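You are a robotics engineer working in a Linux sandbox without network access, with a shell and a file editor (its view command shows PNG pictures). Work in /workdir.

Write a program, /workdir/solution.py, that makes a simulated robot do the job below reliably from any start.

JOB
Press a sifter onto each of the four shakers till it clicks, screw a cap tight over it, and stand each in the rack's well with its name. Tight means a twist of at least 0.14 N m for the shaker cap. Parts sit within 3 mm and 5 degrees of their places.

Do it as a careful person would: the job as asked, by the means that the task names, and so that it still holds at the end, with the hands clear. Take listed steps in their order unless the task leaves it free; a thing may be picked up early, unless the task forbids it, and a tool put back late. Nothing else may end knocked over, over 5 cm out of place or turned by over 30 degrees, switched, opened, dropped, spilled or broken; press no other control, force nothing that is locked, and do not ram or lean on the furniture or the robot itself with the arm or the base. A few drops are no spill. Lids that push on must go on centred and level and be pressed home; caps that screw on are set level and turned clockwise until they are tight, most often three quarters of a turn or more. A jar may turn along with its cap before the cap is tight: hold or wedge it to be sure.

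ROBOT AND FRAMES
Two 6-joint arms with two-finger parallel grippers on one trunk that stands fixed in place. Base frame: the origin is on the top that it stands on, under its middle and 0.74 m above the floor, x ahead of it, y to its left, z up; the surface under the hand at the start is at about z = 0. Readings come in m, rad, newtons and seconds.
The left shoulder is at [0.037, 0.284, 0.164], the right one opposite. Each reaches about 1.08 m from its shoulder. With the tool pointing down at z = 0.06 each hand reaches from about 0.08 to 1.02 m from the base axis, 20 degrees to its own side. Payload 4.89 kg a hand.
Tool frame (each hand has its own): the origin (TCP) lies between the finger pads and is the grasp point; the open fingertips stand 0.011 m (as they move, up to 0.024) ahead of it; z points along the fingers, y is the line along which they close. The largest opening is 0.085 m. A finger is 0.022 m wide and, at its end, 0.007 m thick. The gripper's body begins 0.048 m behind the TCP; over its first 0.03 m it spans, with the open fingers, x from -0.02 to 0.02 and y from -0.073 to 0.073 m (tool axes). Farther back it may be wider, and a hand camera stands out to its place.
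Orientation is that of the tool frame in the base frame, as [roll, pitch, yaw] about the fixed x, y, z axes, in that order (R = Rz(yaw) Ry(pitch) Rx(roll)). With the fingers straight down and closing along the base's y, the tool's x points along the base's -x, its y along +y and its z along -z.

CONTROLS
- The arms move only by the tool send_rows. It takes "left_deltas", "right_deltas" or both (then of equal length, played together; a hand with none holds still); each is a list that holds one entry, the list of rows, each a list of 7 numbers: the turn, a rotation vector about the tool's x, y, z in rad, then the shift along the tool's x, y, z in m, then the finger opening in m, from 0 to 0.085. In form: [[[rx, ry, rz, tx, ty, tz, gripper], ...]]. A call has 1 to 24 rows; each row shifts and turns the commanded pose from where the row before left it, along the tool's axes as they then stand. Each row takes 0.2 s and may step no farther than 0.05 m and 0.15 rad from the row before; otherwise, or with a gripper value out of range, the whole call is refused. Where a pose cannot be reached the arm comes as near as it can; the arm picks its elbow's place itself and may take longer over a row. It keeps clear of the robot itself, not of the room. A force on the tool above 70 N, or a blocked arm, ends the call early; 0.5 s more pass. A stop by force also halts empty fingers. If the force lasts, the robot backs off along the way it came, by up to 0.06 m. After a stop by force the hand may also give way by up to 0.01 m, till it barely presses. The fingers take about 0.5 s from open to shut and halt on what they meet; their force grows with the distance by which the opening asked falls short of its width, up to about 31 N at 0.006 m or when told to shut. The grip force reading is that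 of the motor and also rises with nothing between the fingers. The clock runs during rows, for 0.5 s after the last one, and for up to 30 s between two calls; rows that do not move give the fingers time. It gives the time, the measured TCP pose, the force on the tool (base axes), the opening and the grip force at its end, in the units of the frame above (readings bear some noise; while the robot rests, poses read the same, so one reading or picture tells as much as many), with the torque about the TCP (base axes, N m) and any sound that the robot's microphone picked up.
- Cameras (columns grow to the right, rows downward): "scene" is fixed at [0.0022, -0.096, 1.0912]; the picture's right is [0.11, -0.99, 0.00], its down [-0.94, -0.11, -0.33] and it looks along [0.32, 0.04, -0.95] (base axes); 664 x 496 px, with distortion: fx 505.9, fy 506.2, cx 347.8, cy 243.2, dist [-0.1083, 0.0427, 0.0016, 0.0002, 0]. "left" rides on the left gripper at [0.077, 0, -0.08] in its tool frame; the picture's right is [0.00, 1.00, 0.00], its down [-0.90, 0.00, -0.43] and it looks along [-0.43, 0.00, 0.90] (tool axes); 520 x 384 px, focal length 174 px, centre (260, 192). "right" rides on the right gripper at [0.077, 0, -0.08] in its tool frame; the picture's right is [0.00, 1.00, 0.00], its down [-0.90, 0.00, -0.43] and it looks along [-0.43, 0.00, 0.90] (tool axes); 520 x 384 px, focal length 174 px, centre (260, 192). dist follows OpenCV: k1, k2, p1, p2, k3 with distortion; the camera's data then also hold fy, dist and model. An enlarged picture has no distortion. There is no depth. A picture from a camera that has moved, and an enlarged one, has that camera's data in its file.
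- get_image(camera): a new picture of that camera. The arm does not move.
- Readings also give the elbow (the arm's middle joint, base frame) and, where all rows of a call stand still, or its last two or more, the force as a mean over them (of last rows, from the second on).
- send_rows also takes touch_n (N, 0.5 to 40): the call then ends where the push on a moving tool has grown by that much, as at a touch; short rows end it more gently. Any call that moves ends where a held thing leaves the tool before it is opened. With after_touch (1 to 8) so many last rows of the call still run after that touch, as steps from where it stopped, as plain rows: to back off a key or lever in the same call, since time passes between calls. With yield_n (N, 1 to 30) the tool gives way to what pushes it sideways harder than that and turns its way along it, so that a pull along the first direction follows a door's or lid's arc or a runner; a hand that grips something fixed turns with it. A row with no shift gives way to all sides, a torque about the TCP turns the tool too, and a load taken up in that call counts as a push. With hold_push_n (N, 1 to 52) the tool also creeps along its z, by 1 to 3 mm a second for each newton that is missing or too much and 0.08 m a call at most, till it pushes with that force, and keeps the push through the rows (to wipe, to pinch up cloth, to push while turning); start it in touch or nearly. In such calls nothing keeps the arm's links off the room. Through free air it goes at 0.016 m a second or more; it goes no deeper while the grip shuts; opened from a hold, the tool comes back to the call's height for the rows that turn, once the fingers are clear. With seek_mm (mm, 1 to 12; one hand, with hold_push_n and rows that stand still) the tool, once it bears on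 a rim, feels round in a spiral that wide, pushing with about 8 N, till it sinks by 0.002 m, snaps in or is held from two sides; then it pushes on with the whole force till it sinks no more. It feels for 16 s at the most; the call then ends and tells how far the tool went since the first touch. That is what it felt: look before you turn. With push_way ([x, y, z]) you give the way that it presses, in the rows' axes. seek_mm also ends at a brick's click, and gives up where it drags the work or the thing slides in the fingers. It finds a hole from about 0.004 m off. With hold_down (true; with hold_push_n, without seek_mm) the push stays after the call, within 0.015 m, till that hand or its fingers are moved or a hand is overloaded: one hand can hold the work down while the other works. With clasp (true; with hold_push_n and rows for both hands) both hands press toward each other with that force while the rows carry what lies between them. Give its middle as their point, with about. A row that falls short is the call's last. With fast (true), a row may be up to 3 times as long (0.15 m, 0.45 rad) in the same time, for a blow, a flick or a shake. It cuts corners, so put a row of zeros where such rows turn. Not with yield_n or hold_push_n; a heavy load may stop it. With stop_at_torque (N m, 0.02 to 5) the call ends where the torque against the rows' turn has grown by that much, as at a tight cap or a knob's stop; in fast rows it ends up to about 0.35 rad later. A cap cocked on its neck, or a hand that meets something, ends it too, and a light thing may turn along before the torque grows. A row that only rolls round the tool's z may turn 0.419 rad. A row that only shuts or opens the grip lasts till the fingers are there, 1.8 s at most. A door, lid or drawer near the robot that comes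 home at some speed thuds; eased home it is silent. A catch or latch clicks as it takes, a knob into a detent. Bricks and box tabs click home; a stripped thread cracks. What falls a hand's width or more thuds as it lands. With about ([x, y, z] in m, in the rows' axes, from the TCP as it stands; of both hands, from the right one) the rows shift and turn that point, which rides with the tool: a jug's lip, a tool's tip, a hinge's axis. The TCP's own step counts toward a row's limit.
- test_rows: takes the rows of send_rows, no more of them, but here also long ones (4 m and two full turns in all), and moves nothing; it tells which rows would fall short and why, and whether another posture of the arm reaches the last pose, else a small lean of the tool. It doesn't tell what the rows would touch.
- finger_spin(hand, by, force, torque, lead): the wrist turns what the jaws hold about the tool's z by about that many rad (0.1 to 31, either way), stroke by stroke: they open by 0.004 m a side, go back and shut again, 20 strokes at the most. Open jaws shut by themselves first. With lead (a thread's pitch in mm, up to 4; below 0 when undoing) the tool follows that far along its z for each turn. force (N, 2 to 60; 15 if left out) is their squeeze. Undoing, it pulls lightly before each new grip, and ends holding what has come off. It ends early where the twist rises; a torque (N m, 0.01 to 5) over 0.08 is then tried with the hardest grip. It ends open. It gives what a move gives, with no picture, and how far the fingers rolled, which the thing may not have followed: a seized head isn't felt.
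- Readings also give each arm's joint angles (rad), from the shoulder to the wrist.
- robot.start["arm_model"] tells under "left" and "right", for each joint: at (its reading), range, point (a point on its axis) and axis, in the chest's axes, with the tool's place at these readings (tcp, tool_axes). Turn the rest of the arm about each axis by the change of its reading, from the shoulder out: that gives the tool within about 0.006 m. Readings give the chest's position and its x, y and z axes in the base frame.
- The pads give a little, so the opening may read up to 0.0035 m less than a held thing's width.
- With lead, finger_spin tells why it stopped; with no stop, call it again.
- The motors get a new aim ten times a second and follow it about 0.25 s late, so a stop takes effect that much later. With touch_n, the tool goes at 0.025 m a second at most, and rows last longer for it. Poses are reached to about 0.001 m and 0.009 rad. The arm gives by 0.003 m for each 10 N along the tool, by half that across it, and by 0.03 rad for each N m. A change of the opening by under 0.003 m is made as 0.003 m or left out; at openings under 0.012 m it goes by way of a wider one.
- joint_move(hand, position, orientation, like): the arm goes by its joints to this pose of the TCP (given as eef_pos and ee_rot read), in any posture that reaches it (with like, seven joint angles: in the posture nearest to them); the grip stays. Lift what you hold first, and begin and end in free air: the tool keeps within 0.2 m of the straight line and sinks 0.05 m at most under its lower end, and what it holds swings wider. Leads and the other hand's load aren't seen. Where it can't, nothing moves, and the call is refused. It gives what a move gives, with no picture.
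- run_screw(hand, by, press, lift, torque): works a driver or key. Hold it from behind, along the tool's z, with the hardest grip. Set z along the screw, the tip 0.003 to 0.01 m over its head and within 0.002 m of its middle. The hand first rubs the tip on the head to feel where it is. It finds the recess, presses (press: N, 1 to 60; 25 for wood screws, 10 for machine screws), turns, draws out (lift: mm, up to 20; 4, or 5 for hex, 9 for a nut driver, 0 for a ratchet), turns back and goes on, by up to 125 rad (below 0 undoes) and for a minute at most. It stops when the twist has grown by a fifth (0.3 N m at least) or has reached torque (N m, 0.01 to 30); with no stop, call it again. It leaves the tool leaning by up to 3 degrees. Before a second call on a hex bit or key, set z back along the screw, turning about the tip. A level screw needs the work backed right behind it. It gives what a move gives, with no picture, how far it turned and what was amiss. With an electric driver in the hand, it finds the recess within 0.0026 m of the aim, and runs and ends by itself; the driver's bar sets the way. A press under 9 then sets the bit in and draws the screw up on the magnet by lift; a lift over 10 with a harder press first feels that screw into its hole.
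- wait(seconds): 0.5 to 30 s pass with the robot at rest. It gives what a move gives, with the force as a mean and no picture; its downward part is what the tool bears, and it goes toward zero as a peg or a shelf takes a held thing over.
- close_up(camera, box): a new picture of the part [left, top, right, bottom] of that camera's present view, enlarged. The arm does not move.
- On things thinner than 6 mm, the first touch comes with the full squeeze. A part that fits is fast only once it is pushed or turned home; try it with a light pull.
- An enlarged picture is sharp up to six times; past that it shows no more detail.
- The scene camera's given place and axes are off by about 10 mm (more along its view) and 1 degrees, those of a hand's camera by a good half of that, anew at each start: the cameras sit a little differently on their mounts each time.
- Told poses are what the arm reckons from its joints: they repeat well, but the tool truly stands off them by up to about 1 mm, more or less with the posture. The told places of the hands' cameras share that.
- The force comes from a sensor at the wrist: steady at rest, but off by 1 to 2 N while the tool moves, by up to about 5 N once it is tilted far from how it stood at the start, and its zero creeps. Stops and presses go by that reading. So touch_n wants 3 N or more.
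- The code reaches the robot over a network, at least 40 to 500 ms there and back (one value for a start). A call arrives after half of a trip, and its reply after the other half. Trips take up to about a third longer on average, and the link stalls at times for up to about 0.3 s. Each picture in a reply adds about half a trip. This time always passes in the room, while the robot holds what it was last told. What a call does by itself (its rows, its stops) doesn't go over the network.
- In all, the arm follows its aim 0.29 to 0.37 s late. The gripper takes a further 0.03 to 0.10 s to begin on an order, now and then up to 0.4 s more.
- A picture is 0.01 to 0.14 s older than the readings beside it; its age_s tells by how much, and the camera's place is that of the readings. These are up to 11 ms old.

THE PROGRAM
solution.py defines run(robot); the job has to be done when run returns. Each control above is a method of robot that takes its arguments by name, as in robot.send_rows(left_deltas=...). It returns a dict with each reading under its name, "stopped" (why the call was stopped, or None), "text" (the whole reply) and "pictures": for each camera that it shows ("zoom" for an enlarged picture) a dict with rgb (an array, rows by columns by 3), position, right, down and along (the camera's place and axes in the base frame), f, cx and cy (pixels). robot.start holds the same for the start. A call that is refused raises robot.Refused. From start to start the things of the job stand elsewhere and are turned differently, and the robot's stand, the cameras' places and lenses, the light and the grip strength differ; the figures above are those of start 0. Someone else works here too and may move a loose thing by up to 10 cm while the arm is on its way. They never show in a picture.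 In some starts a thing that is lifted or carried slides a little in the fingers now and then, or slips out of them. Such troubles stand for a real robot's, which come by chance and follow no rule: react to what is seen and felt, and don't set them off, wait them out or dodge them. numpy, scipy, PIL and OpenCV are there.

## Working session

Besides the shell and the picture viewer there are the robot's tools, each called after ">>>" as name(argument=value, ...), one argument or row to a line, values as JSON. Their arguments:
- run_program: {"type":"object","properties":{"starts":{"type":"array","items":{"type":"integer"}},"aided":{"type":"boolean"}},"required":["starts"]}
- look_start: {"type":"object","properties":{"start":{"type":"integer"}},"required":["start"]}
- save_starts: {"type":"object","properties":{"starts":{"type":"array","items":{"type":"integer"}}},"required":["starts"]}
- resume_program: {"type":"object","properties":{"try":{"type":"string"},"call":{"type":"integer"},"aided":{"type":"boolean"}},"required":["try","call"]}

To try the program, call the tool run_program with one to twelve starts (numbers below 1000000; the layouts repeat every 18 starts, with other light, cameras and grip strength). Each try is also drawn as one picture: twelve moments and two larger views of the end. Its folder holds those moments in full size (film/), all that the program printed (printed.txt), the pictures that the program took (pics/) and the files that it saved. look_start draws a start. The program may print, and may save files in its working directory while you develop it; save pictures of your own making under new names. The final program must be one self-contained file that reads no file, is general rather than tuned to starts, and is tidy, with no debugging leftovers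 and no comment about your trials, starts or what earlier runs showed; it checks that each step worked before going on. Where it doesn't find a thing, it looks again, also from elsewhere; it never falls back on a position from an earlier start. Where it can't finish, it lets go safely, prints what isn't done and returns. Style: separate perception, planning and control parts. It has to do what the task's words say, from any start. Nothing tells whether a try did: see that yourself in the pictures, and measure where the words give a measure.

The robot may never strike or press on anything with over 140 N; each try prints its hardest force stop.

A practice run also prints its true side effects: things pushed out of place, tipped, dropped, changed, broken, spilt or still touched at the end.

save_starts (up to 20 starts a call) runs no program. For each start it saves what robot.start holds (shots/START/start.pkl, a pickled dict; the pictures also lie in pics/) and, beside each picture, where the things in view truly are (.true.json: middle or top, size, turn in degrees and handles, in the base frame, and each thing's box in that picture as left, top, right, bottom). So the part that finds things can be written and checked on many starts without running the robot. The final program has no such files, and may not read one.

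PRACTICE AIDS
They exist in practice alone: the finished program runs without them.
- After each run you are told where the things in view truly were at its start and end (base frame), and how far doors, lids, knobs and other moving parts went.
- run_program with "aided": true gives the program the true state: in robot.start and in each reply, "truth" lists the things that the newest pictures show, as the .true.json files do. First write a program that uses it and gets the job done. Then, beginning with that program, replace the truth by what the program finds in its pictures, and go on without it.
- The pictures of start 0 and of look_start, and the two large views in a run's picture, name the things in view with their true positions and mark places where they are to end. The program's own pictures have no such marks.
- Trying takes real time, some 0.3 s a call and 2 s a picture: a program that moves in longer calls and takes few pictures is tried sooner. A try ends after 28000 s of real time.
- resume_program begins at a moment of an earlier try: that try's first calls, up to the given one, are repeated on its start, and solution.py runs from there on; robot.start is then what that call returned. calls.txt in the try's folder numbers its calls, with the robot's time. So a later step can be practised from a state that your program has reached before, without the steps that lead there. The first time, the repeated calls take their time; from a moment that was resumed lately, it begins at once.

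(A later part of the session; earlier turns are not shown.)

>>> run_program(
  starts=[3,0,1,2,4,5,6,7,9,10,11,12],
  aided=true,
)

```text
start 3: the program ran to its end; ended at 527 s after 272 calls; force stops 0; side effects: none; picture: runs/018_start3/film.png
truly, at the start (base frame, m): shaker rack middle [0.35, 0.04, 0.014], turned -90.0 degrees; salt shaker middle [0.468, -0.314, 0.05], turned 46.0 degrees; pepper shaker middle [0.427, 0.324, 0.05], turned 101.0 degrees; garlic shaker middle [0.28, -0.427, 0.05], turned -64.0 degrees; cayenne shaker middle [0.181, 0.249, 0.04], turned 173.0 degrees; sifter middle [0.233, 0.001, 0.005], turned 18.0 degrees; shaker cap middle [0.379, -0.179, 0.022], turned -118.0 degrees; sifter middle [0.462, 0.105, 0.005], turned -89.0 degrees; shaker cap middle [0.506, 0.415, 0.022], turned -41.0 degrees; sifter middle [0.447, -0.074, 0.005], turned -108.0 degrees; shaker cap middle [0.247, -0.286, 0.022], turned 56.0 degrees; sifter middle [0.256, 0.49, 0.015], turned -174.0 degrees; shaker cap middle [0.313, 0.515, 0.017], turned 82.0 degrees; leaflet middle [0.607, 0.071, 0.133], turned -87.0 degrees; green board middle [0.369, -0.278, 0.005], turned -70.0 degrees; green board middle [0.348, 0.353, 0.005], turned -109.0 degrees
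truly, at the end (base frame, m):

start 0: the program ran to its end; ended at 1178 s after 599 calls; force stops 0; side effects: none; picture: runs/018_start0/film.png
truly, at the start (base frame, m): shaker rack middle [0.314, 0.03, 0.014], turned -88.0 degrees; salt shaker middle [0.452, -0.231, 0.05], turned 118.0 degrees; pepper shaker middle [0.125, 0.095, 0.04], turned -64.0 degrees; garlic shaker middle [0.255, -0.169, 0.05], turned 84.0 degrees; sifter middle [0.433, -0.356, 0.015], turned 116.0 degrees; shaker cap middle [0.27, -0.405, 0.022], turned 106.0 degrees; sifter middle [0.198, -0.054, 0.005], turned 135.0 degrees; shaker cap middle [0.198, 0.282, 0.022], turned 30.0 degrees; sifter middle [0.214, 0.077, 0.005], turned -118.0 degrees; shaker cap middle [0.135, -0.21, 0.016], turned -64.0 degrees; sifter middle [0.441, 0.388, 0.015], turned 45.0 degrees; shaker cap middle [0.227, 0.375, 0.022], turned -51.0 degrees; leaflet middle [0.555, 0.04, 0.133], turned -90.0 degrees; green board middle [0.322, -0.274, 0.005], turned -80.0 degrees
truly, at the end (base frame, m): shaker rack middle [0.314, 0.03, 0.014], turned -88.0 degrees; salt shaker middle [0.321, 0.125, 0.048], turned 112.0 degrees; pepper shaker middle [0.322, 0.062, 0.048], turned -141.0 degrees; garlic shaker middle [0.324, -0.001, 0.048], turned 69.0 degrees; cayenne shaker middle [0.326, -0.065, 0.048], turned 5.0 degrees; shaker cap middle [0.326, -0.065, 0.082], turned -94.0 degrees; shaker cap middle [0.324, -0.001, 0.082], turned 153.0 degrees; shaker cap middle [0.322, 0.062, 0.082], turned 4.0 degrees; sifter middle [0.321, 0.125, 0.085], turned -70.0 degrees; shaker cap middle [0.321, 0.125, 0.082], turned -162.0 degrees; green board middle [0.302, 0.333, 0.005], turned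 -96.0 degrees; green board middle [0.322, -0.274, 0.005], turned -80.0 degrees; leaflet middle [0.555, 0.04, 0.133], turned -90.0 degrees
The cayenne shaker's cap is tight at 0.22 N m.
The pepper shaker's cap is tight at 0.24 N m.
The garlic shaker's cap is tight at 0.24 N m.
The salt shaker's cap is tight at 0.21 N m.
Done: all four shakers have their sifters, are capped tight and stand in their wells.

start 1: the program ran to its end; ended at 1301 s after 715 calls; force stops 0; side effects: none; picture: runs/018_start1/film.png
truly, at the start (base frame, m): shaker rack middle [0.324, -0.051, 0.014], turned -86.0 degrees; salt shaker middle [0.195, -0.258, 0.05], turned -114.0 degrees; pepper shaker middle [0.189, 0.33, 0.022], turned -107.0 degrees; garlic shaker middle [0.201, -0.117, 0.04], turned -147.0 degrees; cayenne shaker middle [0.326, 0.475, 0.022], turned -19.0 degrees; shaker cap middle [0.401, -0.279, 0.022], turned 12.0 degrees; sifter middle [0.327, 0.159, 0.015], turned 29.0 degrees; shaker cap middle [0.454, -0.012, 0.012], turned 142.0 degrees; sifter middle [0.594, -0.34, 0.005], turned 72.0 degrees; shaker cap middle [0.313, -0.254, 0.022], turned 146.0 degrees; sifter middle [0.189, 0.141, 0.005], turned 53.0 degrees; shaker cap middle [0.202, 0.232, 0.017], turned -32.0 degrees; leaflet middle [0.611, -0.056, 0.133], turned -90.0 degrees; green board middle [0.388, 0.27, 0.005], turned -108.0 degrees; green board middle [0.329, -0.356, 0.005], turned -82.0 degrees
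truly, at the end (base frame, m): shaker rack middle [0.325, -0.051, 0.014], turned -86.0 degrees; salt shaker middle [0.328, 0.045, 0.048], turned -151.0 degrees; pepper shaker middle [0.332, -0.019, 0.048], turned 116.0 degrees; garlic shaker middle [0.336, -0.083, 0.048], turned 130.0 degrees; cayenne shaker middle [0.341, -0.146, 0.048], turned -46.0 degrees; shaker cap middle [0.328, 0.045, 0.082], turned 140.0 degrees; shaker cap middle [0.332, -0.019, 0.082], turned -145.0 degrees; shaker cap middle [0.336, -0.083, 0.082], turned -89.0 degrees; shaker cap middle [0.341, -0.146, 0.082], turned 1.0 degrees; green board middle [0.329, -0.356, 0.005], turned -82.0 degrees; green board middle [0.388, 0.269, 0.005], turned -108.0 degrees; leaflet middle [0.611, -0.056, 0.133], turned -90.0 degrees
Looking again: the right hand missed the garlic shaker.
The garlic shaker's cap is tight at 0.22 N m.
The salt shaker's cap is tight at 0.21 N m.
The pepper shaker's cap is tight at 0.20 N m.
The cayenne shaker's cap is tight at 0.21 N m.
Done: all four shakers have their sifters, are capped tight and stand in their wells.

start 2: the program ran to its end; ended at 1145 s after 623 calls; force stops 0; side effects: none; picture: runs/018_start2/film.png
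truly, at the start (base frame, m): shaker rack middle [0.345, -0.065, 0.014], turned -90.0 degrees; salt shaker middle [0.19, -0.296, 0.05], turned 12.0 degrees; pepper shaker middle [0.57, 0.267, 0.022], turned 85.0 degrees; garlic shaker middle [0.461, -0.125, 0.04], turned 148.0 degrees; cayenne shaker middle [0.415, 0.334, 0.05], turned -110.0 degrees; sifter middle [0.277, -0.346, 0.015], turned 44.0 degrees; shaker cap middle [0.458, -0.408, 0.022], turned 172.0 degrees; sifter middle [0.231, 0.006, 0.005], turned -106.0 degrees; shaker cap middle [0.234, 0.159, 0.022], turned -73.0 degrees; sifter middle [0.398, -0.3, 0.015], turned -82.0 degrees; sifter middle [0.324, 0.328, 0.015], turned 121.0 degrees; shaker cap middle [0.167, 0.304, 0.012], turned -37.0 degrees; leaflet middle [0.608, -0.058, 0.133], turned -91.0 degrees; green board middle [0.351, 0.265, 0.005], turned -98.0 degrees; green board middle [0.349, -0.36, 0.005], turned -81.0 degrees
truly, at the end (base frame, m): shaker rack middle [0.345, -0.065, 0.014], turned -90.0 degrees; salt shaker middle [0.354, 0.03, 0.048], turned 21.0 degrees; pepper shaker middle [0.354, -0.033, 0.048], turned -140.0 degrees; garlic shaker middle [0.354, -0.098, 0.048], turned 99.0 degrees; cayenne shaker middle [0.354, -0.162, 0.048], turned 84.0 degrees; shaker cap middle [0.354, -0.162, 0.082], turned -55.0 degrees; shaker cap middle [0.354, 0.03, 0.082], turned 53.0 degrees; sifter middle [0.354, -0.098, 0.085], turned -114.0 degrees; shaker cap middle [0.354, -0.098, 0.082], turned 130.0 degrees; sifter middle [0.354, 0.03, 0.085], turned 15.0 degrees; shaker cap middle [0.354, -0.033, 0.082], turned -66.0 degrees; green board middle [0.349, -0.36, 0.005], turned -81.0 degrees; green board middle [0.351, 0.265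, 0.005], turned -98.0 degrees; leaflet middle [0.608, -0.058, 0.133], turned -91.0 degrees
The salt shaker's cap is tight at 0.20 N m.
Looking again: the cayenne shaker is not where it was.
The cayenne shaker's cap is tight at 0.22 N m.
The garlic shaker's cap is tight at 0.21 N m.
The pepper shaker's cap is tight at 0.21 N m.
Done: all four shakers have their sifters, are capped tight and stand in their wells.

start 4: the program ran to its end; ended at 1383 s after 603 calls; force stops 0; side effects: none; picture: runs/018_start4/film.png
truly, at the start (base frame, m): shaker rack middle [0.322, 0.001, 0.014], turned -93.0 degrees; salt shaker middle [0.229, -0.386, 0.05], turned -174.0 degrees; pepper shaker middle [0.223, 0.302, 0.05], turned 80.0 degrees; garlic shaker middle [0.299, -0.235, 0.05], turned -100.0 degrees; cayenne shaker middle [0.462, 0.182, 0.04], turned -127.0 degrees; sifter middle [0.46, -0.396, 0.015], turned -69.0 degrees; shaker cap middle [0.506, -0.387, 0.018], turned 68.0 degrees; sifter middle [0.214, 0.381, 0.011], turned 99.0 degrees; shaker cap middle [0.163, 0.125, 0.012], turned 172.0 degrees; sifter middle [0.234, -0.202, 0.015], turned 82.0 degrees; shaker cap middle [0.441, -0.011, 0.012], turned 135.0 degrees; sifter middle [0.533, 0.334, 0.014], turned 26.0 degrees; shaker cap middle [0.534, 0.386, 0.022], turned 138.0 degrees; leaflet middle [0.605, 0.04, 0.133], turned -90.0 degrees; green board middle [0.382, 0.367, 0.005], turned -108.0 degrees; green board middle [0.339, -0.286, 0.005], turned -86.0 degrees
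truly, at the end (base frame, m): shaker rack middle [0.322, 0.001, 0.014], turned -93.0 degrees; salt shaker middle [0.337, 0.095, 0.048], turned -160.0 degrees; pepper shaker middle [0.334, 0.032, 0.048], turned -19.0 degrees; garlic shaker middle [0.331, -0.032, 0.048], turned -151.0 degrees; cayenne shaker middle [0.327, -0.095, 0.048], turned 139.0 degrees; shaker cap middle [0.337, 0.095, 0.082], turned -164.0 degrees; shaker cap middle [0.334, 0.032, 0.082], turned -55.0 degrees; shaker cap middle [0.331, -0.032, 0.082], turned -85.0 degrees; sifter middle [0.331, -0.032, 0.085], turned -85.0 degrees; shaker cap middle [0.327, -0.095, 0.082], turned 122.0 degrees; green board middle [0.382, 0.367, 0.005], turned -108.0 degrees; green board middle [0.339, -0.286, 0.005], turned -86.0 degrees
The pepper shaker's cap is tight at 0.21 N m.
Looking again: the salt shaker is not where it was.
The salt shaker's cap is tight at 0.23 N m.
The garlic shaker's cap is tight at 0.24 N m.
Looking again: the cayenne shaker is not where it was.
The cayenne shaker's cap is tight at 0.21 N m.
Done: all four shakers have their sifters, are capped tight and stand in their wells.

start 5: the program ran to its end; ended at 1448 s after 822 calls; force stops 0; side effects: none; picture: runs/018_start5/film.png
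truly, at the start (base frame, m): shaker rack middle [0.382, 0.144, 0.014], turned -112.0 degrees; salt shaker middle [0.148, -0.183, 0.022], turned 112.0 degrees; pepper shaker middle [0.16, 0.611, 0.022], turned -104.0 degrees; garlic shaker middle [0.439, -0.05, 0.05], turned -124.0 degrees; cayenne shaker middle [0.367, 0.592, 0.05], turned 80.0 degrees; sifter middle [0.556, -0.223, 0.014], turned 93.0 degrees; shaker cap middle [0.178, -0.062, 0.012], turned 6.0 degrees; sifter middle [0.243, 0.021, 0.005], turned 24.0 degrees; shaker cap middle [0.242, 0.185, 0.012], turned -66.0 degrees; sifter middle [0.312, -0.366, 0.012], turned -146.0 degrees; shaker cap middle [0.304, -0.283, 0.022], turned 162.0 degrees; sifter middle [0.222, 0.544, 0.015], turned -123.0 degrees; shaker cap middle [0.211, 0.323, 0.012], turned 83.0 degrees; green board middle [0.377, -0.193, 0.005], turned -67.0 degrees; green board middle [0.34, 0.471, 0.005], turned -101.0 degrees; leaflet middle [0.605, 0.14, 0.133], turned -90.0 degrees
truly, at the end (base frame, m): shaker rack middle [0.382, 0.144, 0.014], turned -112.0 degrees; salt shaker middle [0.148, -0.183, 0.022], turned 112.0 degrees; pepper shaker middle [0.21, 0.0, 0.022], turned -75.0 degrees; garlic shaker middle [0.379, 0.11, 0.048], turned 179.0 degrees; cayenne shaker middle [0.354, 0.05, 0.048], turned -133.0 degrees; sifter middle [0.556, -0.223, 0.014], turned 93.0 degrees; shaker cap middle [0.354, 0.05, 0.082], turned 81.0 degrees; shaker cap middle [0.242, 0.185, 0.012], turned -66.0 degrees; shaker cap middle [0.379, 0.11, 0.082], turned -162.0 degrees; sifter middle [0.222, 0.544, 0.015], turned -123.0 degrees; shaker cap middle [0.211, 0.323, 0.012], turned 83.0 degrees; green board middle [0.34, 0.471,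 0.005], turned -101.0 degrees; leaflet middle [0.605, 0.14, 0.133], turned -90.0 degrees; green board middle [0.377, -0.193, 0.005], turned -67.0 degrees
The cayenne shaker's cap is tight at 0.22 N m.
The garlic shaker's cap is tight at 0.21 N m.
Looking again: the pepper shaker can't be stood up for work.
Looking again: the pepper shaker can't be stood up for work.
Looking again: the pepper shaker can't be stood up for work.
Looking again: the pepper shaker can't be stood up for work.
Looking again: the pepper shaker can't be stood up for work.
Looking again: the pepper shaker can't be stood up for work.
Not done: the salt shaker: its sifter is not on, its cap is not on, its cap is not tight.
Not done: the pepper shaker: its sifter is not on, its cap is not on, its cap is not tight.

start 6: the program ran to its end; ended at 794 s after 404 calls; force stops 0; side effects: none; picture: runs/018_start6/film.png
truly, at the start (base frame, m): shaker rack middle [0.35, 0.04, 0.014], turned -90.0 degrees; salt shaker middle [0.366, -0.449, 0.022], turned -170.0 degrees; pepper shaker middle [0.561, 0.346, 0.022], turned -97.0 degrees; garlic shaker middle [0.2, -0.079, 0.04], turned 68.0 degrees; cayenne shaker middle [0.138, 0.286, 0.022], turned 85.0 degrees; sifter middle [0.24, -0.193, 0.015], turned -143.0 degrees; shaker cap middle [0.42, -0.232, 0.022], turned -176.0 degrees; sifter middle [0.478, 0.517, 0.005], turned -112.0 degrees; shaker cap middle [0.222, 0.473, 0.018], turned -137.0 degrees; sifter middle [0.286, -0.4, 0.015], turned 33.0 degrees; shaker cap middle [0.337, -0.179, 0.022], turned 100.0 degrees; sifter middle [0.243, 0.295, 0.015], turned -89.0 degrees; shaker cap middle [0.479, 0.452, 0.022], turned -96.0 degrees; leaflet middle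 [0.605, 0.04, 0.133], turned -90.0 degrees; green board middle [0.355, 0.342, 0.005], turned -97.0 degrees; green board middle [0.35, -0.262, 0.005], turned -79.0 degrees
truly, at the end (base frame, m): shaker rack middle [0.35, 0.04, 0.014], turned -90.0 degrees; salt shaker middle [0.224, 0.001, 0.04], turned 172.0 degrees; pepper shaker middle [0.561, 0.346, 0.022], turned -97.0 degrees; garlic shaker middle [0.359, 0.007, 0.048], turned -36.0 degrees; shaker cap middle [0.42, -0.232, 0.022], turned -176.0 degrees; sifter middle [0.15, -0.059, 0.005], turned 143.0 degrees; shaker cap middle [0.222, 0.473, 0.018], turned -137.0 degrees; sifter middle [0.286, -0.4, 0.015], turned 33.0 degrees; shaker cap middle [0.359, 0.007, 0.082], turned 179.0 degrees; sifter middle [0.243, 0.295, 0.015], turned -89.0 degrees; shaker cap middle [0.479, 0.452, 0.022], turned -96.0 degrees; green board middle [0.355, 0.342, 0.005], turned -97.0 degrees; green board middle [0.35, -0.262, 0.005], turned -79.0 degrees
Looking again: the right hand missed the cap.
The garlic shaker's cap is tight at 0.23 N m.
Looking again: the salt shaker is not where it was.
Looking again: the salt shaker is not where it was.
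Looking again: the salt shaker is not where it was.
Looking again: the salt shaker is not where it was.
Looking again: the salt shaker is not where it was.
Not done: the salt shaker: its sifter is not on, its cap is not on, its cap is not tight.
Not done: the pepper shaker: its sifter is not on, its cap is not on, its cap is not tight.
Not done: the cayenne shaker: its sifter is not on, its cap is not on, its cap is not tight.

start 7: the program ran to its end; ended at 1084 s after 573 calls; force stops 0; side effects: none; picture: runs/018_start7/film.png
truly, at the start (base frame, m): shaker rack middle [0.352, 0.022, 0.014], turned -86.0 degrees; salt shaker middle [0.51, -0.295, 0.05], turned 1.0 degrees; pepper shaker middle [0.525, 0.404, 0.05], turned 120.0 degrees; garlic shaker middle [0.538, -0.259, 0.04], turned -99.0 degrees; cayenne shaker middle [0.449, 0.098, 0.04], turned -166.0 degrees; sifter middle [0.456, -0.135, 0.015], turned -136.0 degrees; shaker cap middle [0.29, -0.373, 0.022], turned -20.0 degrees; sifter middle [0.121, 0.229, 0.005], turned -93.0 degrees; sifter middle [0.444, -0.243, 0.015], turned -102.0 degrees; shaker cap middle [0.229, 0.324, 0.022], turned 55.0 degrees; leaflet middle [0.609, 0.008, 0.133], turned -88.0 degrees; green board middle [0.358, -0.273, 0.005], turned -83.0 degrees; green board middle [0.369, 0.338, 0.005], turned -103.0 degrees
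truly, at the end (base frame, m): shaker rack middle [0.352, 0.022, 0.014], turned -86.0 degrees; salt shaker middle [0.355, 0.119, 0.048], turned 27.0 degrees; pepper shaker middle [0.36, 0.054, 0.048], turned -60.0 degrees; garlic shaker middle [0.363, -0.01, 0.048], turned -140.0 degrees; cayenne shaker middle [0.367, -0.073, 0.048], turned 105.0 degrees; sifter middle [0.367, -0.073, 0.085], turned 157.0 degrees; shaker cap middle [0.363, -0.01, 0.082], turned 124.0 degrees; shaker cap middle [0.355, 0.119, 0.082], turned -62.0 degrees; sifter middle [0.36, 0.054, 0.085], turned -138.0 degrees; shaker cap middle [0.36, 0.054, 0.082], turned 143.0 degrees; shaker cap middle [0.367, -0.073, 0.082], turned 147.0 degrees; green board middle [0.369, 0.338, 0.005], turned -103.0 degrees; green board middle [0.358, -0.273, 0.005], turned -83.0 degrees
The pepper shaker's cap is tight at 0.23 N m.
The salt shaker's cap is tight at 0.21 N m.
The cayenne shaker's cap is tight at 0.22 N m.
The garlic shaker's cap is tight at 0.21 N m.
Done: all four shakers have their sifters, are capped tight and stand in their wells.

start 9: the program ran to its end; ended at 1068 s after 544 calls; force stops 0; side effects: none; picture: runs/018_start9/film.png
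truly, at the start (base frame, m): shaker rack middle [0.37, -0.037, 0.014], turned -76.0 degrees; salt shaker middle [0.435, -0.288, 0.05], turned -114.0 degrees; pepper shaker middle [0.232, -0.113, 0.04], turned 139.0 degrees; garlic shaker middle [0.203, -0.451, 0.04], turned -9.0 degrees; cayenne shaker middle [0.463, 0.214, 0.05], turned -82.0 degrees; sifter middle [0.36, -0.47, 0.015], turned -84.0 degrees; shaker cap middle [0.249, -0.263, 0.012], turned 161.0 degrees; sifter middle [0.525, 0.32, 0.012], turned 85.0 degrees; shaker cap middle [0.427, 0.323, 0.022], turned 136.0 degrees; sifter middle [0.199, -0.35, 0.013], turned -85.0 degrees; shaker cap middle [0.545, -0.338, 0.012], turned 35.0 degrees; sifter middle [0.153, 0.147, 0.005], turned -30.0 degrees; shaker cap middle [0.266, 0.439, 0.017], turned -136.0 degrees; leaflet middle [0.604, -0.046, 0.133], turned -91.0 degrees; green board middle [0.372, -0.387, 0.005], turned -75.0 degrees
truly, at the end (base frame, m): shaker rack middle [0.37, -0.037, 0.014], turned -76.0 degrees; salt shaker middle [0.355, 0.058, 0.048], turned -152.0 degrees; pepper shaker middle [0.372, -0.004, 0.048], turned 67.0 degrees; garlic shaker middle [0.388, -0.066, 0.048], turned 0.0 degrees; cayenne shaker middle [0.402, -0.127, 0.048], turned 158.0 degrees; sifter middle [0.355, 0.058, 0.085], turned -80.0 degrees; shaker cap middle [0.388, -0.066, 0.082], turned 12.0 degrees; sifter middle [0.402, -0.127, 0.085], turned -37.0 degrees; shaker cap middle [0.355, 0.058, 0.082], turned -174.0 degrees; shaker cap middle [0.372, -0.004, 0.082], turned 157.0 degrees; shaker cap middle [0.402, -0.127, 0.082], turned 66.0 degrees; green board middle [0.372, -0.387, 0.005], turned -75.0 degrees; green board middle [0.356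, 0.276, 0.005], turned -100.0 degrees
The salt shaker's cap is tight at 0.21 N m.
The cayenne shaker's cap is tight at 0.21 N m.
The pepper shaker's cap is tight at 0.72 N m.
The garlic shaker's cap is tight at 0.22 N m.
Done: all four shakers have their sifters, are capped tight and stand in their wells.

start 10: the program ran to its end; ended at 1266 s after 600 calls; force stops 0; side effects: none; picture: runs/018_start10/film.png
truly, at the start (base frame, m): shaker rack middle [0.35, 0.09, 0.014], turned -90.0 degrees; salt shaker middle [0.496, -0.159, 0.05], turned 116.0 degrees; pepper shaker middle [0.159, 0.488, 0.04], turned 136.0 degrees; garlic shaker middle [0.375, -0.397, 0.022], turned -169.0 degrees; cayenne shaker middle [0.439, 0.471, 0.05], turned 92.0 degrees; sifter middle [0.242, -0.277, 0.015], turned -71.0 degrees; shaker cap middle [0.231, -0.013, 0.012], turned 40.0 degrees; sifter middle [0.412, 0.34, 0.015], turned -61.0 degrees; shaker cap middle [0.218, 0.146, 0.012], turned 171.0 degrees; sifter middle [0.064, -0.089, 0.005], turned 80.0 degrees; shaker cap middle [0.26, 0.061, 0.012], turned 2.0 degrees; sifter middle [0.262, 0.367, 0.015], turned 160.0 degrees; shaker cap middle [0.201, 0.278, 0.022], turned 81.0 degrees; leaflet middle [0.605, 0.09, 0.133], turned -90.0 degrees; green board middle [0.369, -0.205, 0.005], turned -78.0 degrees; green board middle [0.333, 0.376, 0.005], turned -94.0 degrees
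truly, at the end (base frame, m): shaker rack middle [0.35, 0.09, 0.014], turned -90.0 degrees; salt shaker middle [0.36, 0.185, 0.048], turned 94.0 degrees; pepper shaker middle [0.36, 0.122, 0.048], turned 110.0 degrees; garlic shaker middle [0.36, 0.058, 0.048], turned -67.0 degrees; cayenne shaker middle [0.36, -0.006, 0.048], turned -38.0 degrees; shaker cap middle [0.36, 0.185, 0.082], turned 136.0 degrees; sifter middle [0.36, -0.006, 0.085], turned 174.0 degrees; shaker cap middle [0.36, -0.006, 0.082], turned -72.0 degrees; shaker cap middle [0.36, 0.058, 0.082], turned -33.0 degrees; sifter middle [0.36, 0.185, 0.085], turned 91.0 degrees; shaker cap middle [0.36, 0.122, 0.082], turned -170.0 degrees; green board middle [0.333, 0.376, 0.005], turned -94.0 degrees; green board middle [0.369, -0.205, 0.005], turned -78.0 degrees; leaflet middle [0.605, 0.09, 0.133], turned -90.0 degrees
Looking again: the cayenne shaker is not where it was.
The cayenne shaker's cap is tight at 0.23 N m.
The salt shaker's cap is tight at 0.23 N m.
The garlic shaker's cap is tight at 0.87 N m.
The pepper shaker's cap is tight at 0.20 N m.
Done: all four shakers have their sifters, are capped tight and stand in their wells.

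start 11: the program ran to its end; ended at 1170 s after 639 calls; force stops 0; side effects: none; picture: runs/018_start11/film.png
truly, at the start (base frame, m): shaker rack middle [0.35, 0.04, 0.014], turned -90.0 degrees; salt shaker middle [0.474, -0.29, 0.05], turned 161.0 degrees; pepper shaker middle [0.426, 0.254, 0.05], turned 23.0 degrees; garlic shaker middle [0.37, -0.158, 0.05], turned -121.0 degrees; shaker cap middle [0.289, -0.422, 0.022], turned -147.0 degrees; sifter middle [0.519, 0.404, 0.013], turned -173.0 degrees; shaker cap middle [0.263, 0.001, 0.012], turned -75.0 degrees; sifter middle [0.258, -0.222, 0.015], turned -42.0 degrees; shaker cap middle [0.467, 0.09, 0.012], turned 178.0 degrees; sifter middle [0.155, 0.321, 0.005], turned 177.0 degrees; leaflet middle [0.605, 0.04, 0.133], turned -90.0 degrees
truly, at the end (base frame, m): shaker rack middle [0.35, 0.04, 0.014], turned -90.0 degrees; salt shaker middle [0.359, 0.136, 0.048], turned 171.0 degrees; pepper shaker middle [0.359, 0.072, 0.048], turned -100.0 degrees; garlic shaker middle [0.359, 0.008, 0.048], turned -124.0 degrees; cayenne shaker middle [0.359, -0.056, 0.048], turned -153.0 degrees; shaker cap middle [0.359, 0.072, 0.082], turned 16.0 degrees; sifter middle [0.359, 0.072, 0.085], turned 40.0 degrees; shaker cap middle [0.359, -0.056, 0.082], turned 33.0 degrees; shaker cap middle [0.359, 0.008, 0.082], turned -58.0 degrees; shaker cap middle [0.359, 0.136, 0.082], turned 152.0 degrees; green board middle [0.348, 0.341, 0.005], turned -101.0 degrees; green board middle [0.327, -0.282, 0.005], turned -72.0 degrees
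The cayenne shaker's cap is tight at 0.21 N m.
The garlic shaker's cap is tight at 0.23 N m.
The pepper shaker's cap is tight at 0.20 N m.
The salt shaker's cap is tight at 0.21 N m.
Done: all four shakers have their sifters, are capped tight and stand in their wells.

start 12: the program ran to its end; ended at 1119 s after 604 calls; force stops 0; side effects: none; picture: runs/018_start12/film.png
truly, at the start (base frame, m): shaker rack middle [0.345, -0.011, 0.014], turned -89.0 degrees; salt shaker middle [0.385, -0.486, 0.04], turned -87.0 degrees; pepper shaker middle [0.243, 0.089, 0.04], turned -83.0 degrees; garlic shaker middle [0.474, -0.246, 0.05], turned 19.0 degrees; cayenne shaker middle [0.482, 0.383, 0.05], turned 48.0 degrees; shaker cap middle [0.551, -0.357, 0.022], turned -135.0 degrees; sifter middle [0.3, 0.199, 0.015], turned 14.0 degrees; shaker cap middle [0.264, 0.382, 0.022], turned 77.0 degrees; sifter middle [0.187, -0.088, 0.005], turned 11.0 degrees; shaker cap middle [0.236, -0.258, 0.022], turned -12.0 degrees; sifter middle [0.147, 0.102, 0.005], turned -171.0 degrees; shaker cap middle [0.549, 0.246, 0.012], turned -75.0 degrees; leaflet middle [0.62, -0.012, 0.133], turned -90.0 degrees; green board middle [0.384, -0.328, 0.005], turned -70.0 degrees; green board middle [0.373, 0.293, 0.005], turned -103.0 degrees
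truly, at the end (base frame, m): shaker rack middle [0.345, -0.011, 0.014], turned -89.0 degrees; salt shaker middle [0.353, 0.084, 0.048], turned -68.0 degrees; pepper shaker middle [0.354, 0.02, 0.048], turned -141.0 degrees; garlic shaker middle [0.355, -0.043, 0.048], turned -11.0 degrees; cayenne shaker middle [0.357, -0.107, 0.048], turned -92.0 degrees; shaker cap middle [0.353, 0.084, 0.082], turned -17.0 degrees; shaker cap middle [0.355, -0.043, 0.082], turned -115.0 degrees; shaker cap middle [0.354, 0.02, 0.082], turned 146.0 degrees; shaker cap middle [0.357, -0.107, 0.082], turned 73.0 degrees; green board middle [0.384, -0.328, 0.005], turned -70.0 degrees; green board middle [0.382, 0.29, 0.005], turned -103.0 degrees
The salt shaker's cap is tight at 0.90 N m.
Looking again: the right arm has no free way.
The cayenne shaker's cap is tight at 0.20 N m.
Looking again: the right arm has no free way.
The pepper shaker's cap is tight at 0.20 N m.
The garlic shaker's cap is tight at 0.23 N m.
Done: all four shakers have their sifters, are capped tight and stand in their wells.
```

```bash
cd /workdir
for s in 1 2 4 6 10 12; do echo "--- $s"; grep -n -B4 "Looking again" runs/018_start$s/log.txt | cut -c1-200 | head -24; done
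```

```text
--- 1
3-  [51 t76] cal [-3.5, -2.2, -3.0] [-0.04, 0.14, -0.38] misfit 0.3 13
4-  [51 t76] survey True 16 boards 2 table 0.72 0.58 cayL(0.325,0.473) pepL(0.190,0.330) sal(0.194,-0.259) gar(0.200,-0.117) cap(0.401,-0.279) cap(0.313,-0.254) cap(0.454,-0.012) cap(0.202,0.232) sif(
5-  [51 t76] == assemble garlic shaker
6-  [53 t97] sees garlic shaker s0.41 [201.0, -116.5, 40.0] shift 0.8 err [0.0, 0.5, 0.0] tilt 0.0/0
7:Looking again: the right hand missed the garlic shaker.
--- 2
49-  [164 t310] bring [353.8, 30.8, 31.0] left [0.0, -0.3, 0.7] calls 2 tilt 0.2 W [[1.3, 1.0, -1.3], [-0.11, 0.18, 0.03]]
50-  [166 t317] touch True salt shaker foot [353.7, 30.6, 7.7] F [1.6, 0.3, -0.8]
51-  [168 t320] == assemble cayenne shaker
52-  [170 t325] sees cayenne shaker s0.04 None
53:Looking again: the cayenne shaker is not where it was.
--- 4
64-  [210 t503] sees cap s0.59 [505.8, -386.9, 17.3] shift 0.8 err [-0.2, 0.1, -0.7] tilt 16.0/17
65-  [214 t516] seize right cap gap 0.0445 gf 28.1 lean 0.00
66-  [216 t518] held cap s0.63 at [0.3, 0.2, 14.0] moved [0.5, 0.2, -0.0] lean [0.5, -0.0] err [0.0, -0.1, -0.4] tilt 15.6/17
67-  [218 t525] sees salt shaker s0.09 None
68:Looking again: the salt shaker is not where it was.
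--
142-  [430 t1025] bring [330.7, -32.0, 31.0] left [0.0, 0.2, 0.1] calls 1 tilt 0.2 W [[0.1, -0.3, -1.0], [0.03, 0.02, -0.01]]
143-  [431 t1031] touch True garlic shaker foot [330.8, -32.2, 8.0] F [-0.3, -0.4, 0.0]
144-  [433 t1035] == assemble cayenne shaker
145-  [435 t1040] sees cayenne shaker s0.10 None
146:Looking again: the cayenne shaker is not where it was.
--- 6
14-  [75 t152] ! heard: snap
15-  [77 t154] press True F [-0.3, 1.7, 6.0] tcp 93.0
16-  [79 t158] == start_cap garlic
17-  [81 t163] sees cap s0.60 [336.9, -178.3, 21.5] shift 0.2 err [-0.1, 0.7, -0.5] tilt 0.0/0
18:Looking again: the right hand missed the cap.
--
57-  [203 t420] sees sifter s0.67 [478.0, 516.3, 5.0] shift 0.9 err [0.0, -0.7, -0.0] tilt 0.0/0
58-  [207 t430] seize left sifter gap 0.0374 gf 29.4 lean 0.00
59-  [209 t432] held sifter s0.46 at [-0.5, -0.4, 19.3] moved [-0.8, -0.4, -0.0] lean [-0.1, -0.0] err [1.1, -0.3, -0.1] tilt 0.3/0
60-  [211 t437] sees salt shaker s0.21 None
61:Looking again: the salt shaker is not where it was.
--
68-  [248 t502] sees sifter s0.67 [151.6, -61.4, 5.0] shift 2.1 err [-0.4, -0.4, -0.0] tilt 0.0/0
69-  [253 t513] seize left sifter gap 0.0374 gf 30.4 lean 0.01
70-  [255 t515] held sifter s0.29 at [-0.6, -0.0, 19.5] moved [-0.2, -0.0, -0.0] lean [0.4, -0.0] err [-0.7, -0.3, 0.0] tilt 0.1/0
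71-  [257 t517] sees salt shaker s0.22 None
72:Looking again: the salt shaker is not where it was.
--
79-  [293 t584] sees sifter s0.67 [150.7, -60.0, 5.0] shift 0.7 err [-0.3, 0.0, 0.0] tilt 0.0/0
80-  [299 t597] seize left sifter gap 0.0374 gf 29.7 lean 0.00
81-  [301 t599] held sifter s0.30 at [0.4, 0.0, 19.2] moved [-0.3, 0.0, -0.0] lean [-0.0, -0.0] err [-0.0, -0.2, -0.5] tilt 0.1/0
82-  [303 t601] sees salt shaker s0.18 None
83:Looking again: the salt shaker is not where it was.
--
--- 10
3-  [52 t102] cal [1.6, 4.2, -8.0] [0.51, 0.42, -0.05] misfit 0.2 13
4-  [52 t102] survey True 16 boards 2 table 0.72 0.73 garL(0.375,-0.397) cay(0.439,0.471) sal(0.497,-0.159) pep(0.158,0.488) cap(0.200,0.278) cap(0.231,-0.013) cap(0.218,0.146) cap(0.260,0.061) sif(0.
5-  [52 t102] == assemble cayenne shaker
6-  [54 t121] sees cayenne shaker s0.13 None
7:Looking again: the cayenne shaker is not where it was.
--- 12
60-  [188 t367] touch True sifter foot [225.5, -15.4, 73.0] F [0.4, 0.4, 1.4]
61-  [193 t373] ! heard: snap
62-  [195 t375] press True F [0.0, 0.8, 6.4] tcp 96.5
63-  [197 t378] == start_cap cayenne
64:Looking again: the right arm has no free way.
--
106-  [313 t598] touch True sifter foot [244.0, 88.9, 73.3] F [0.7, 0.7, 1.3]
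107-  [318 t604] ! heard: snap
108-  [320 t606] press True F [2.0, -1.6, 5.1] tcp 96.3
109-  [322 t609] == start_cap pepper
110:Looking again: the right arm has no free way.
```

```bash
cd /workdir; grep -v -E "look|sees" runs/018_start3/log.txt | cut -c1-220; grep -A22 "assemble pepper" runs/018_start5/log.txt | head -30 | cut -c1-200
```

```text
  [52 t86] cal [0.0, 6.1, -13.8] [-0.08, 0.09, 0.0] misfit 0.3 13
  [52 t86] cal [-1.5, -1.8, 6.6] [0.31, -0.15, -0.1] misfit 0.2 13
  [52 t86] survey True 16 boards 2 table 0.73 0.68 cay(0.181,0.249) gar(0.280,-0.428) sal(0.468,-0.315) pep(0.427,0.324) cap(0.506,0.415) cap(0.379,-0.180) cap(0.313,0.515) cap(0.247,-0.287) sif(0.462,0.105) sif(0.447,-0
  [59 t116] seize left cap gap 0.0449 gf 34.3 lean 0.00
  [61 t117] held cap s0.59 at [0.1, -0.1, 13.9] moved [0.0, -0.1, -0.1] lean [0.5, 0.0] err [-0.1, -0.7, -0.4] tilt 15.8/17
  [63 t124] held cap s0.68 at [-0.1, -0.1, 13.9] moved [-0.2, -0.0, -0.1] lean [0.6, 0.1] err [-0.5, -0.4, -0.0] tilt 89.5/90
  [73 t141] seize right cap gap 0.0445 gf 34.6 lean 0.00
  [75 t144] turned right
  [76 t144] held cap s0.60 at [2.1, 0.0, 12.4] moved [1.3, 0.0, -2.1] lean [-2.9, 0.1] err [-0.7, -2.6, 0.1] tilt 89.4/90
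  [79 t154] held cap s0.59 at [1.3, 0.3, 12.4] moved [-0.7, 0.3, -0.0] lean [-3.0, 0.1] err [-0.2, -0.6, 2.2] tilt 0.0/176
  [82 t163] touch True cap foot [181.2, -75.1, 3.2] F [0.0, -0.1, 0.9]
  [85 t166] flipped at [ 0.18   -0.075   0.0115]
  [93 t179] seize right sifter gap 0.0381 gf 34.5 lean 0.01
  [95 t181] held sifter s0.37 at [-1.0, 0.3, 19.5] moved [-0.7, 0.3, -0.0] lean [0.3, -0.0] 
  [97 t185] held sifter s0.38 at [-1.3, 0.1, 19.4] moved [-0.4, -0.2, -0.0] lean [0.4, -0.0] 
  [107 t201] seize left sifter gap 0.0381 gf 34.7 lean 0.00
  [109 t204] turned left
  [110 t204] held sifter s0.57 at [-0.2, -0.1, 19.6] moved [-0.1, -0.1, 0.0] lean [-0.2, -0.0] 
  [113 t214] held sifter s0.48 at [-0.4, -0.1, 19.6] moved [-0.2, 0.1, 0.0] lean [-0.2, -0.0] 
  [116 t223] touch True sifter foot [224.7, 15.0, 0.6] F [0.0, 0.0, 0.9]
  [119 t226] flipped at [0.225 0.015 0.005]
  [128 t247] seize right cap gap 0.0445 gf 34.3 lean 0.95
  [132 t256] held cap s0.70 at [-4.9, 0.4, 16.4] moved [0.6, 0.4, 0.0] lean [46.7, 0.0] 
  [135 t265] touch True cap foot [338.5, -260.2, 33.1] F [0.6, -0.7, 1.3]
  [138 t268] lying at [ 0.345  -0.27    0.0325] [ 5.00000000e-01 -8.66025404e-01 -6.04590415e-16]
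  [147 t292] seize left sifter gap 0.0377 gf 34.5 lean 0.97
  [150 t299] held sifter s0.54 at [-9.6, -0.4, 20.3] moved [-0.3, -0.4, 0.0] lean [47.1, -0.0] 
  [153 t309] touch True sifter foot [253.7, -154.7, 18.9] F [-2.5, -0.5, -0.6]
  [156 t311] lying at [ 0.255 -0.15   0.019] [ 2.58819045e-01  9.65925826e-01 -2.39534468e-17]
  [184 t339] survey False 16 boards 2 table 0.72 0.68 cay(0.181,0.249) gar(0.280,-0.428) sal(0.468,-0.315) pep(0.427,0.324) cap(0.506,0.414) cap(0.379,-0.180) cap(0.181,-0.075) cap(0.344,-0.271) sif(0.462,0.105) sif(0.44
  [215 t387] survey False 30 boards 2 table 0.73 0.68 cay(0.181,0.249) gar(0.280,-0.428) sal(0.468,-0.315) pep(0.427,0.324) cap(0.506,0.415) cap(0.379,-0.180) cap(0.181,-0.075) cap(0.344,-0.271) sif(0.462,0.105) sif(0.44
  [297 t549] == assemble pepper shaker
  [301 t560] sees pepper shaker s0.45 [160.5, 610.9, 21.5] shift 1.3 err [0.5, -0.1, -0.5] tilt 89.4/90
  [308 t573] seize left pepper shaker gap 0.0436 gf 37.2 lean 1.20
  [311 t581] held pepper shaker s0.54 at [-0.7, -0.2, 9.3] moved [-0.7, -0.2, 0.0] lean [-53.5, -0.1] err [1.4, 0.4, -0.3] tilt 89.9/89
  [314 t591] touch True pepper shaker foot [171.7, -10.4, 21.9] F [-1.0, 1.1, 0.9]
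  [318 t596] sees pepper shaker s0.53 [208.4, 6.7, 21.9] shift 6.8 err [0.4, 0.7, -0.1] tilt 89.8/90
  [320 t598] sees pepper shaker s0.55 [208.2, 6.8, 21.9] shift 0.3 err [0.2, 0.8, -0.1] tilt 89.9/90
  [326 t609] seize left pepper shaker gap 0.0436 gf 37.6 lean 1.04
  [329 t613] held pepper shaker s0.50 at [-0.4, -0.1, 9.2] moved [-0.5, -0.1, 0.2] lean [-49.7, -0.1] err [1.5, 0.8, -0.2] tilt 89.7/90
  [332 t622] touch True pepper shaker foot [171.3, -10.8, 22.0] F [-1.0, 1.1, 0.6]
  [336 t627] sees pepper shaker s0.54 [209.3, 0.4, 21.8] shift 0.8 err [0.3, 0.4, -0.2] tilt 89.8/90
  [342 t639] seize left pepper shaker gap 0.0436 gf 37.7 lean 1.05
  [344 t641] held pepper shaker s0.51 at [-1.1, 0.1, 9.3] moved [-0.9, 0.1, 0.3] lean [-50.0, 0.0] err [1.0, 0.5, -0.2] tilt 89.3/90
  [347 t651] touch True pepper shaker foot [171.5, -9.7, 21.7] F [-0.6, 0.7, 0.7]
  [351 t656] sees pepper shaker s0.54 [209.3, 0.9, 22.0] shift 1.1 err [0.3, 0.9, -0.0] tilt 89.9/90
  [355 t666] seize left pepper shaker gap 0.0436 gf 37.5 lean 1.05
  [357 t667] held pepper shaker s0.50 at [-0.6, -0.5, 10.2] moved [-0.6, -0.5, 0.2] lean [-49.9, -0.1] err [1.4, 0.7, -0.0] tilt 89.5/90
  [360 t678] touch True pepper shaker foot [171.8, -11.0, 21.9] F [-0.5, 1.1, 0.7]
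Looking again: the pepper shaker can't be stood up for work.
  [362 t681] == round
  [389 t706] survey True 16 boards 2 table 0.72 0.78 garW(0.379,0.112) cayW(0.355,0.052) salL(0.148,-0.183) pepL(0.209,0.001) cap(0.211,0.325) cap(0.242,0.186) sif(0.221,0.546) sif(0.557,-0.222) cpu 7
  [389 t706] == assemble pepper shaker
  [391 t718] sees pepper shaker s0.65 [209.2, 0.8, 21.7] shift 0.1 err [0.2, 0.8, -0.3] tilt 89.8/90
  [398 t730] seize right pepper shaker gap 0.0436 gf 37.2 lean 1.04
  [400 t732] held pepper shaker s0.56 at [-1.5, 0.6, 10.5] moved [-0.7, 0.6, 0.4] lean [-49.8, 0.1] err [0.8, 0.6, -0.2] tilt 89.3/90
  [403 t742] touch True pepper shaker foot [171.6, -10.5, 21.5] F [-1.9, 0.7, 1.4]
  [407 t747] sees pepper shaker s0.65 [209.3, 0.2, 21.8] shift 0.8 err [0.3, 1.2, -0.2] tilt 89.8/90
  [413 t758] seize right pepper shaker gap 0.0436 gf 38.0 lean 1.04
  [415 t760] held pepper shaker s0.56 at [-0.5, 0.3, 10.3] moved [-0.5, 0.3, 0.6] lean [-50.0, 0.0] err [0.5, 1.1, -0.6] tilt 88.9/90
  [418 t770] touch True pepper shaker foot [172.4, -10.8, 21.8] F [-1.0, 1.0, 1.2]
```

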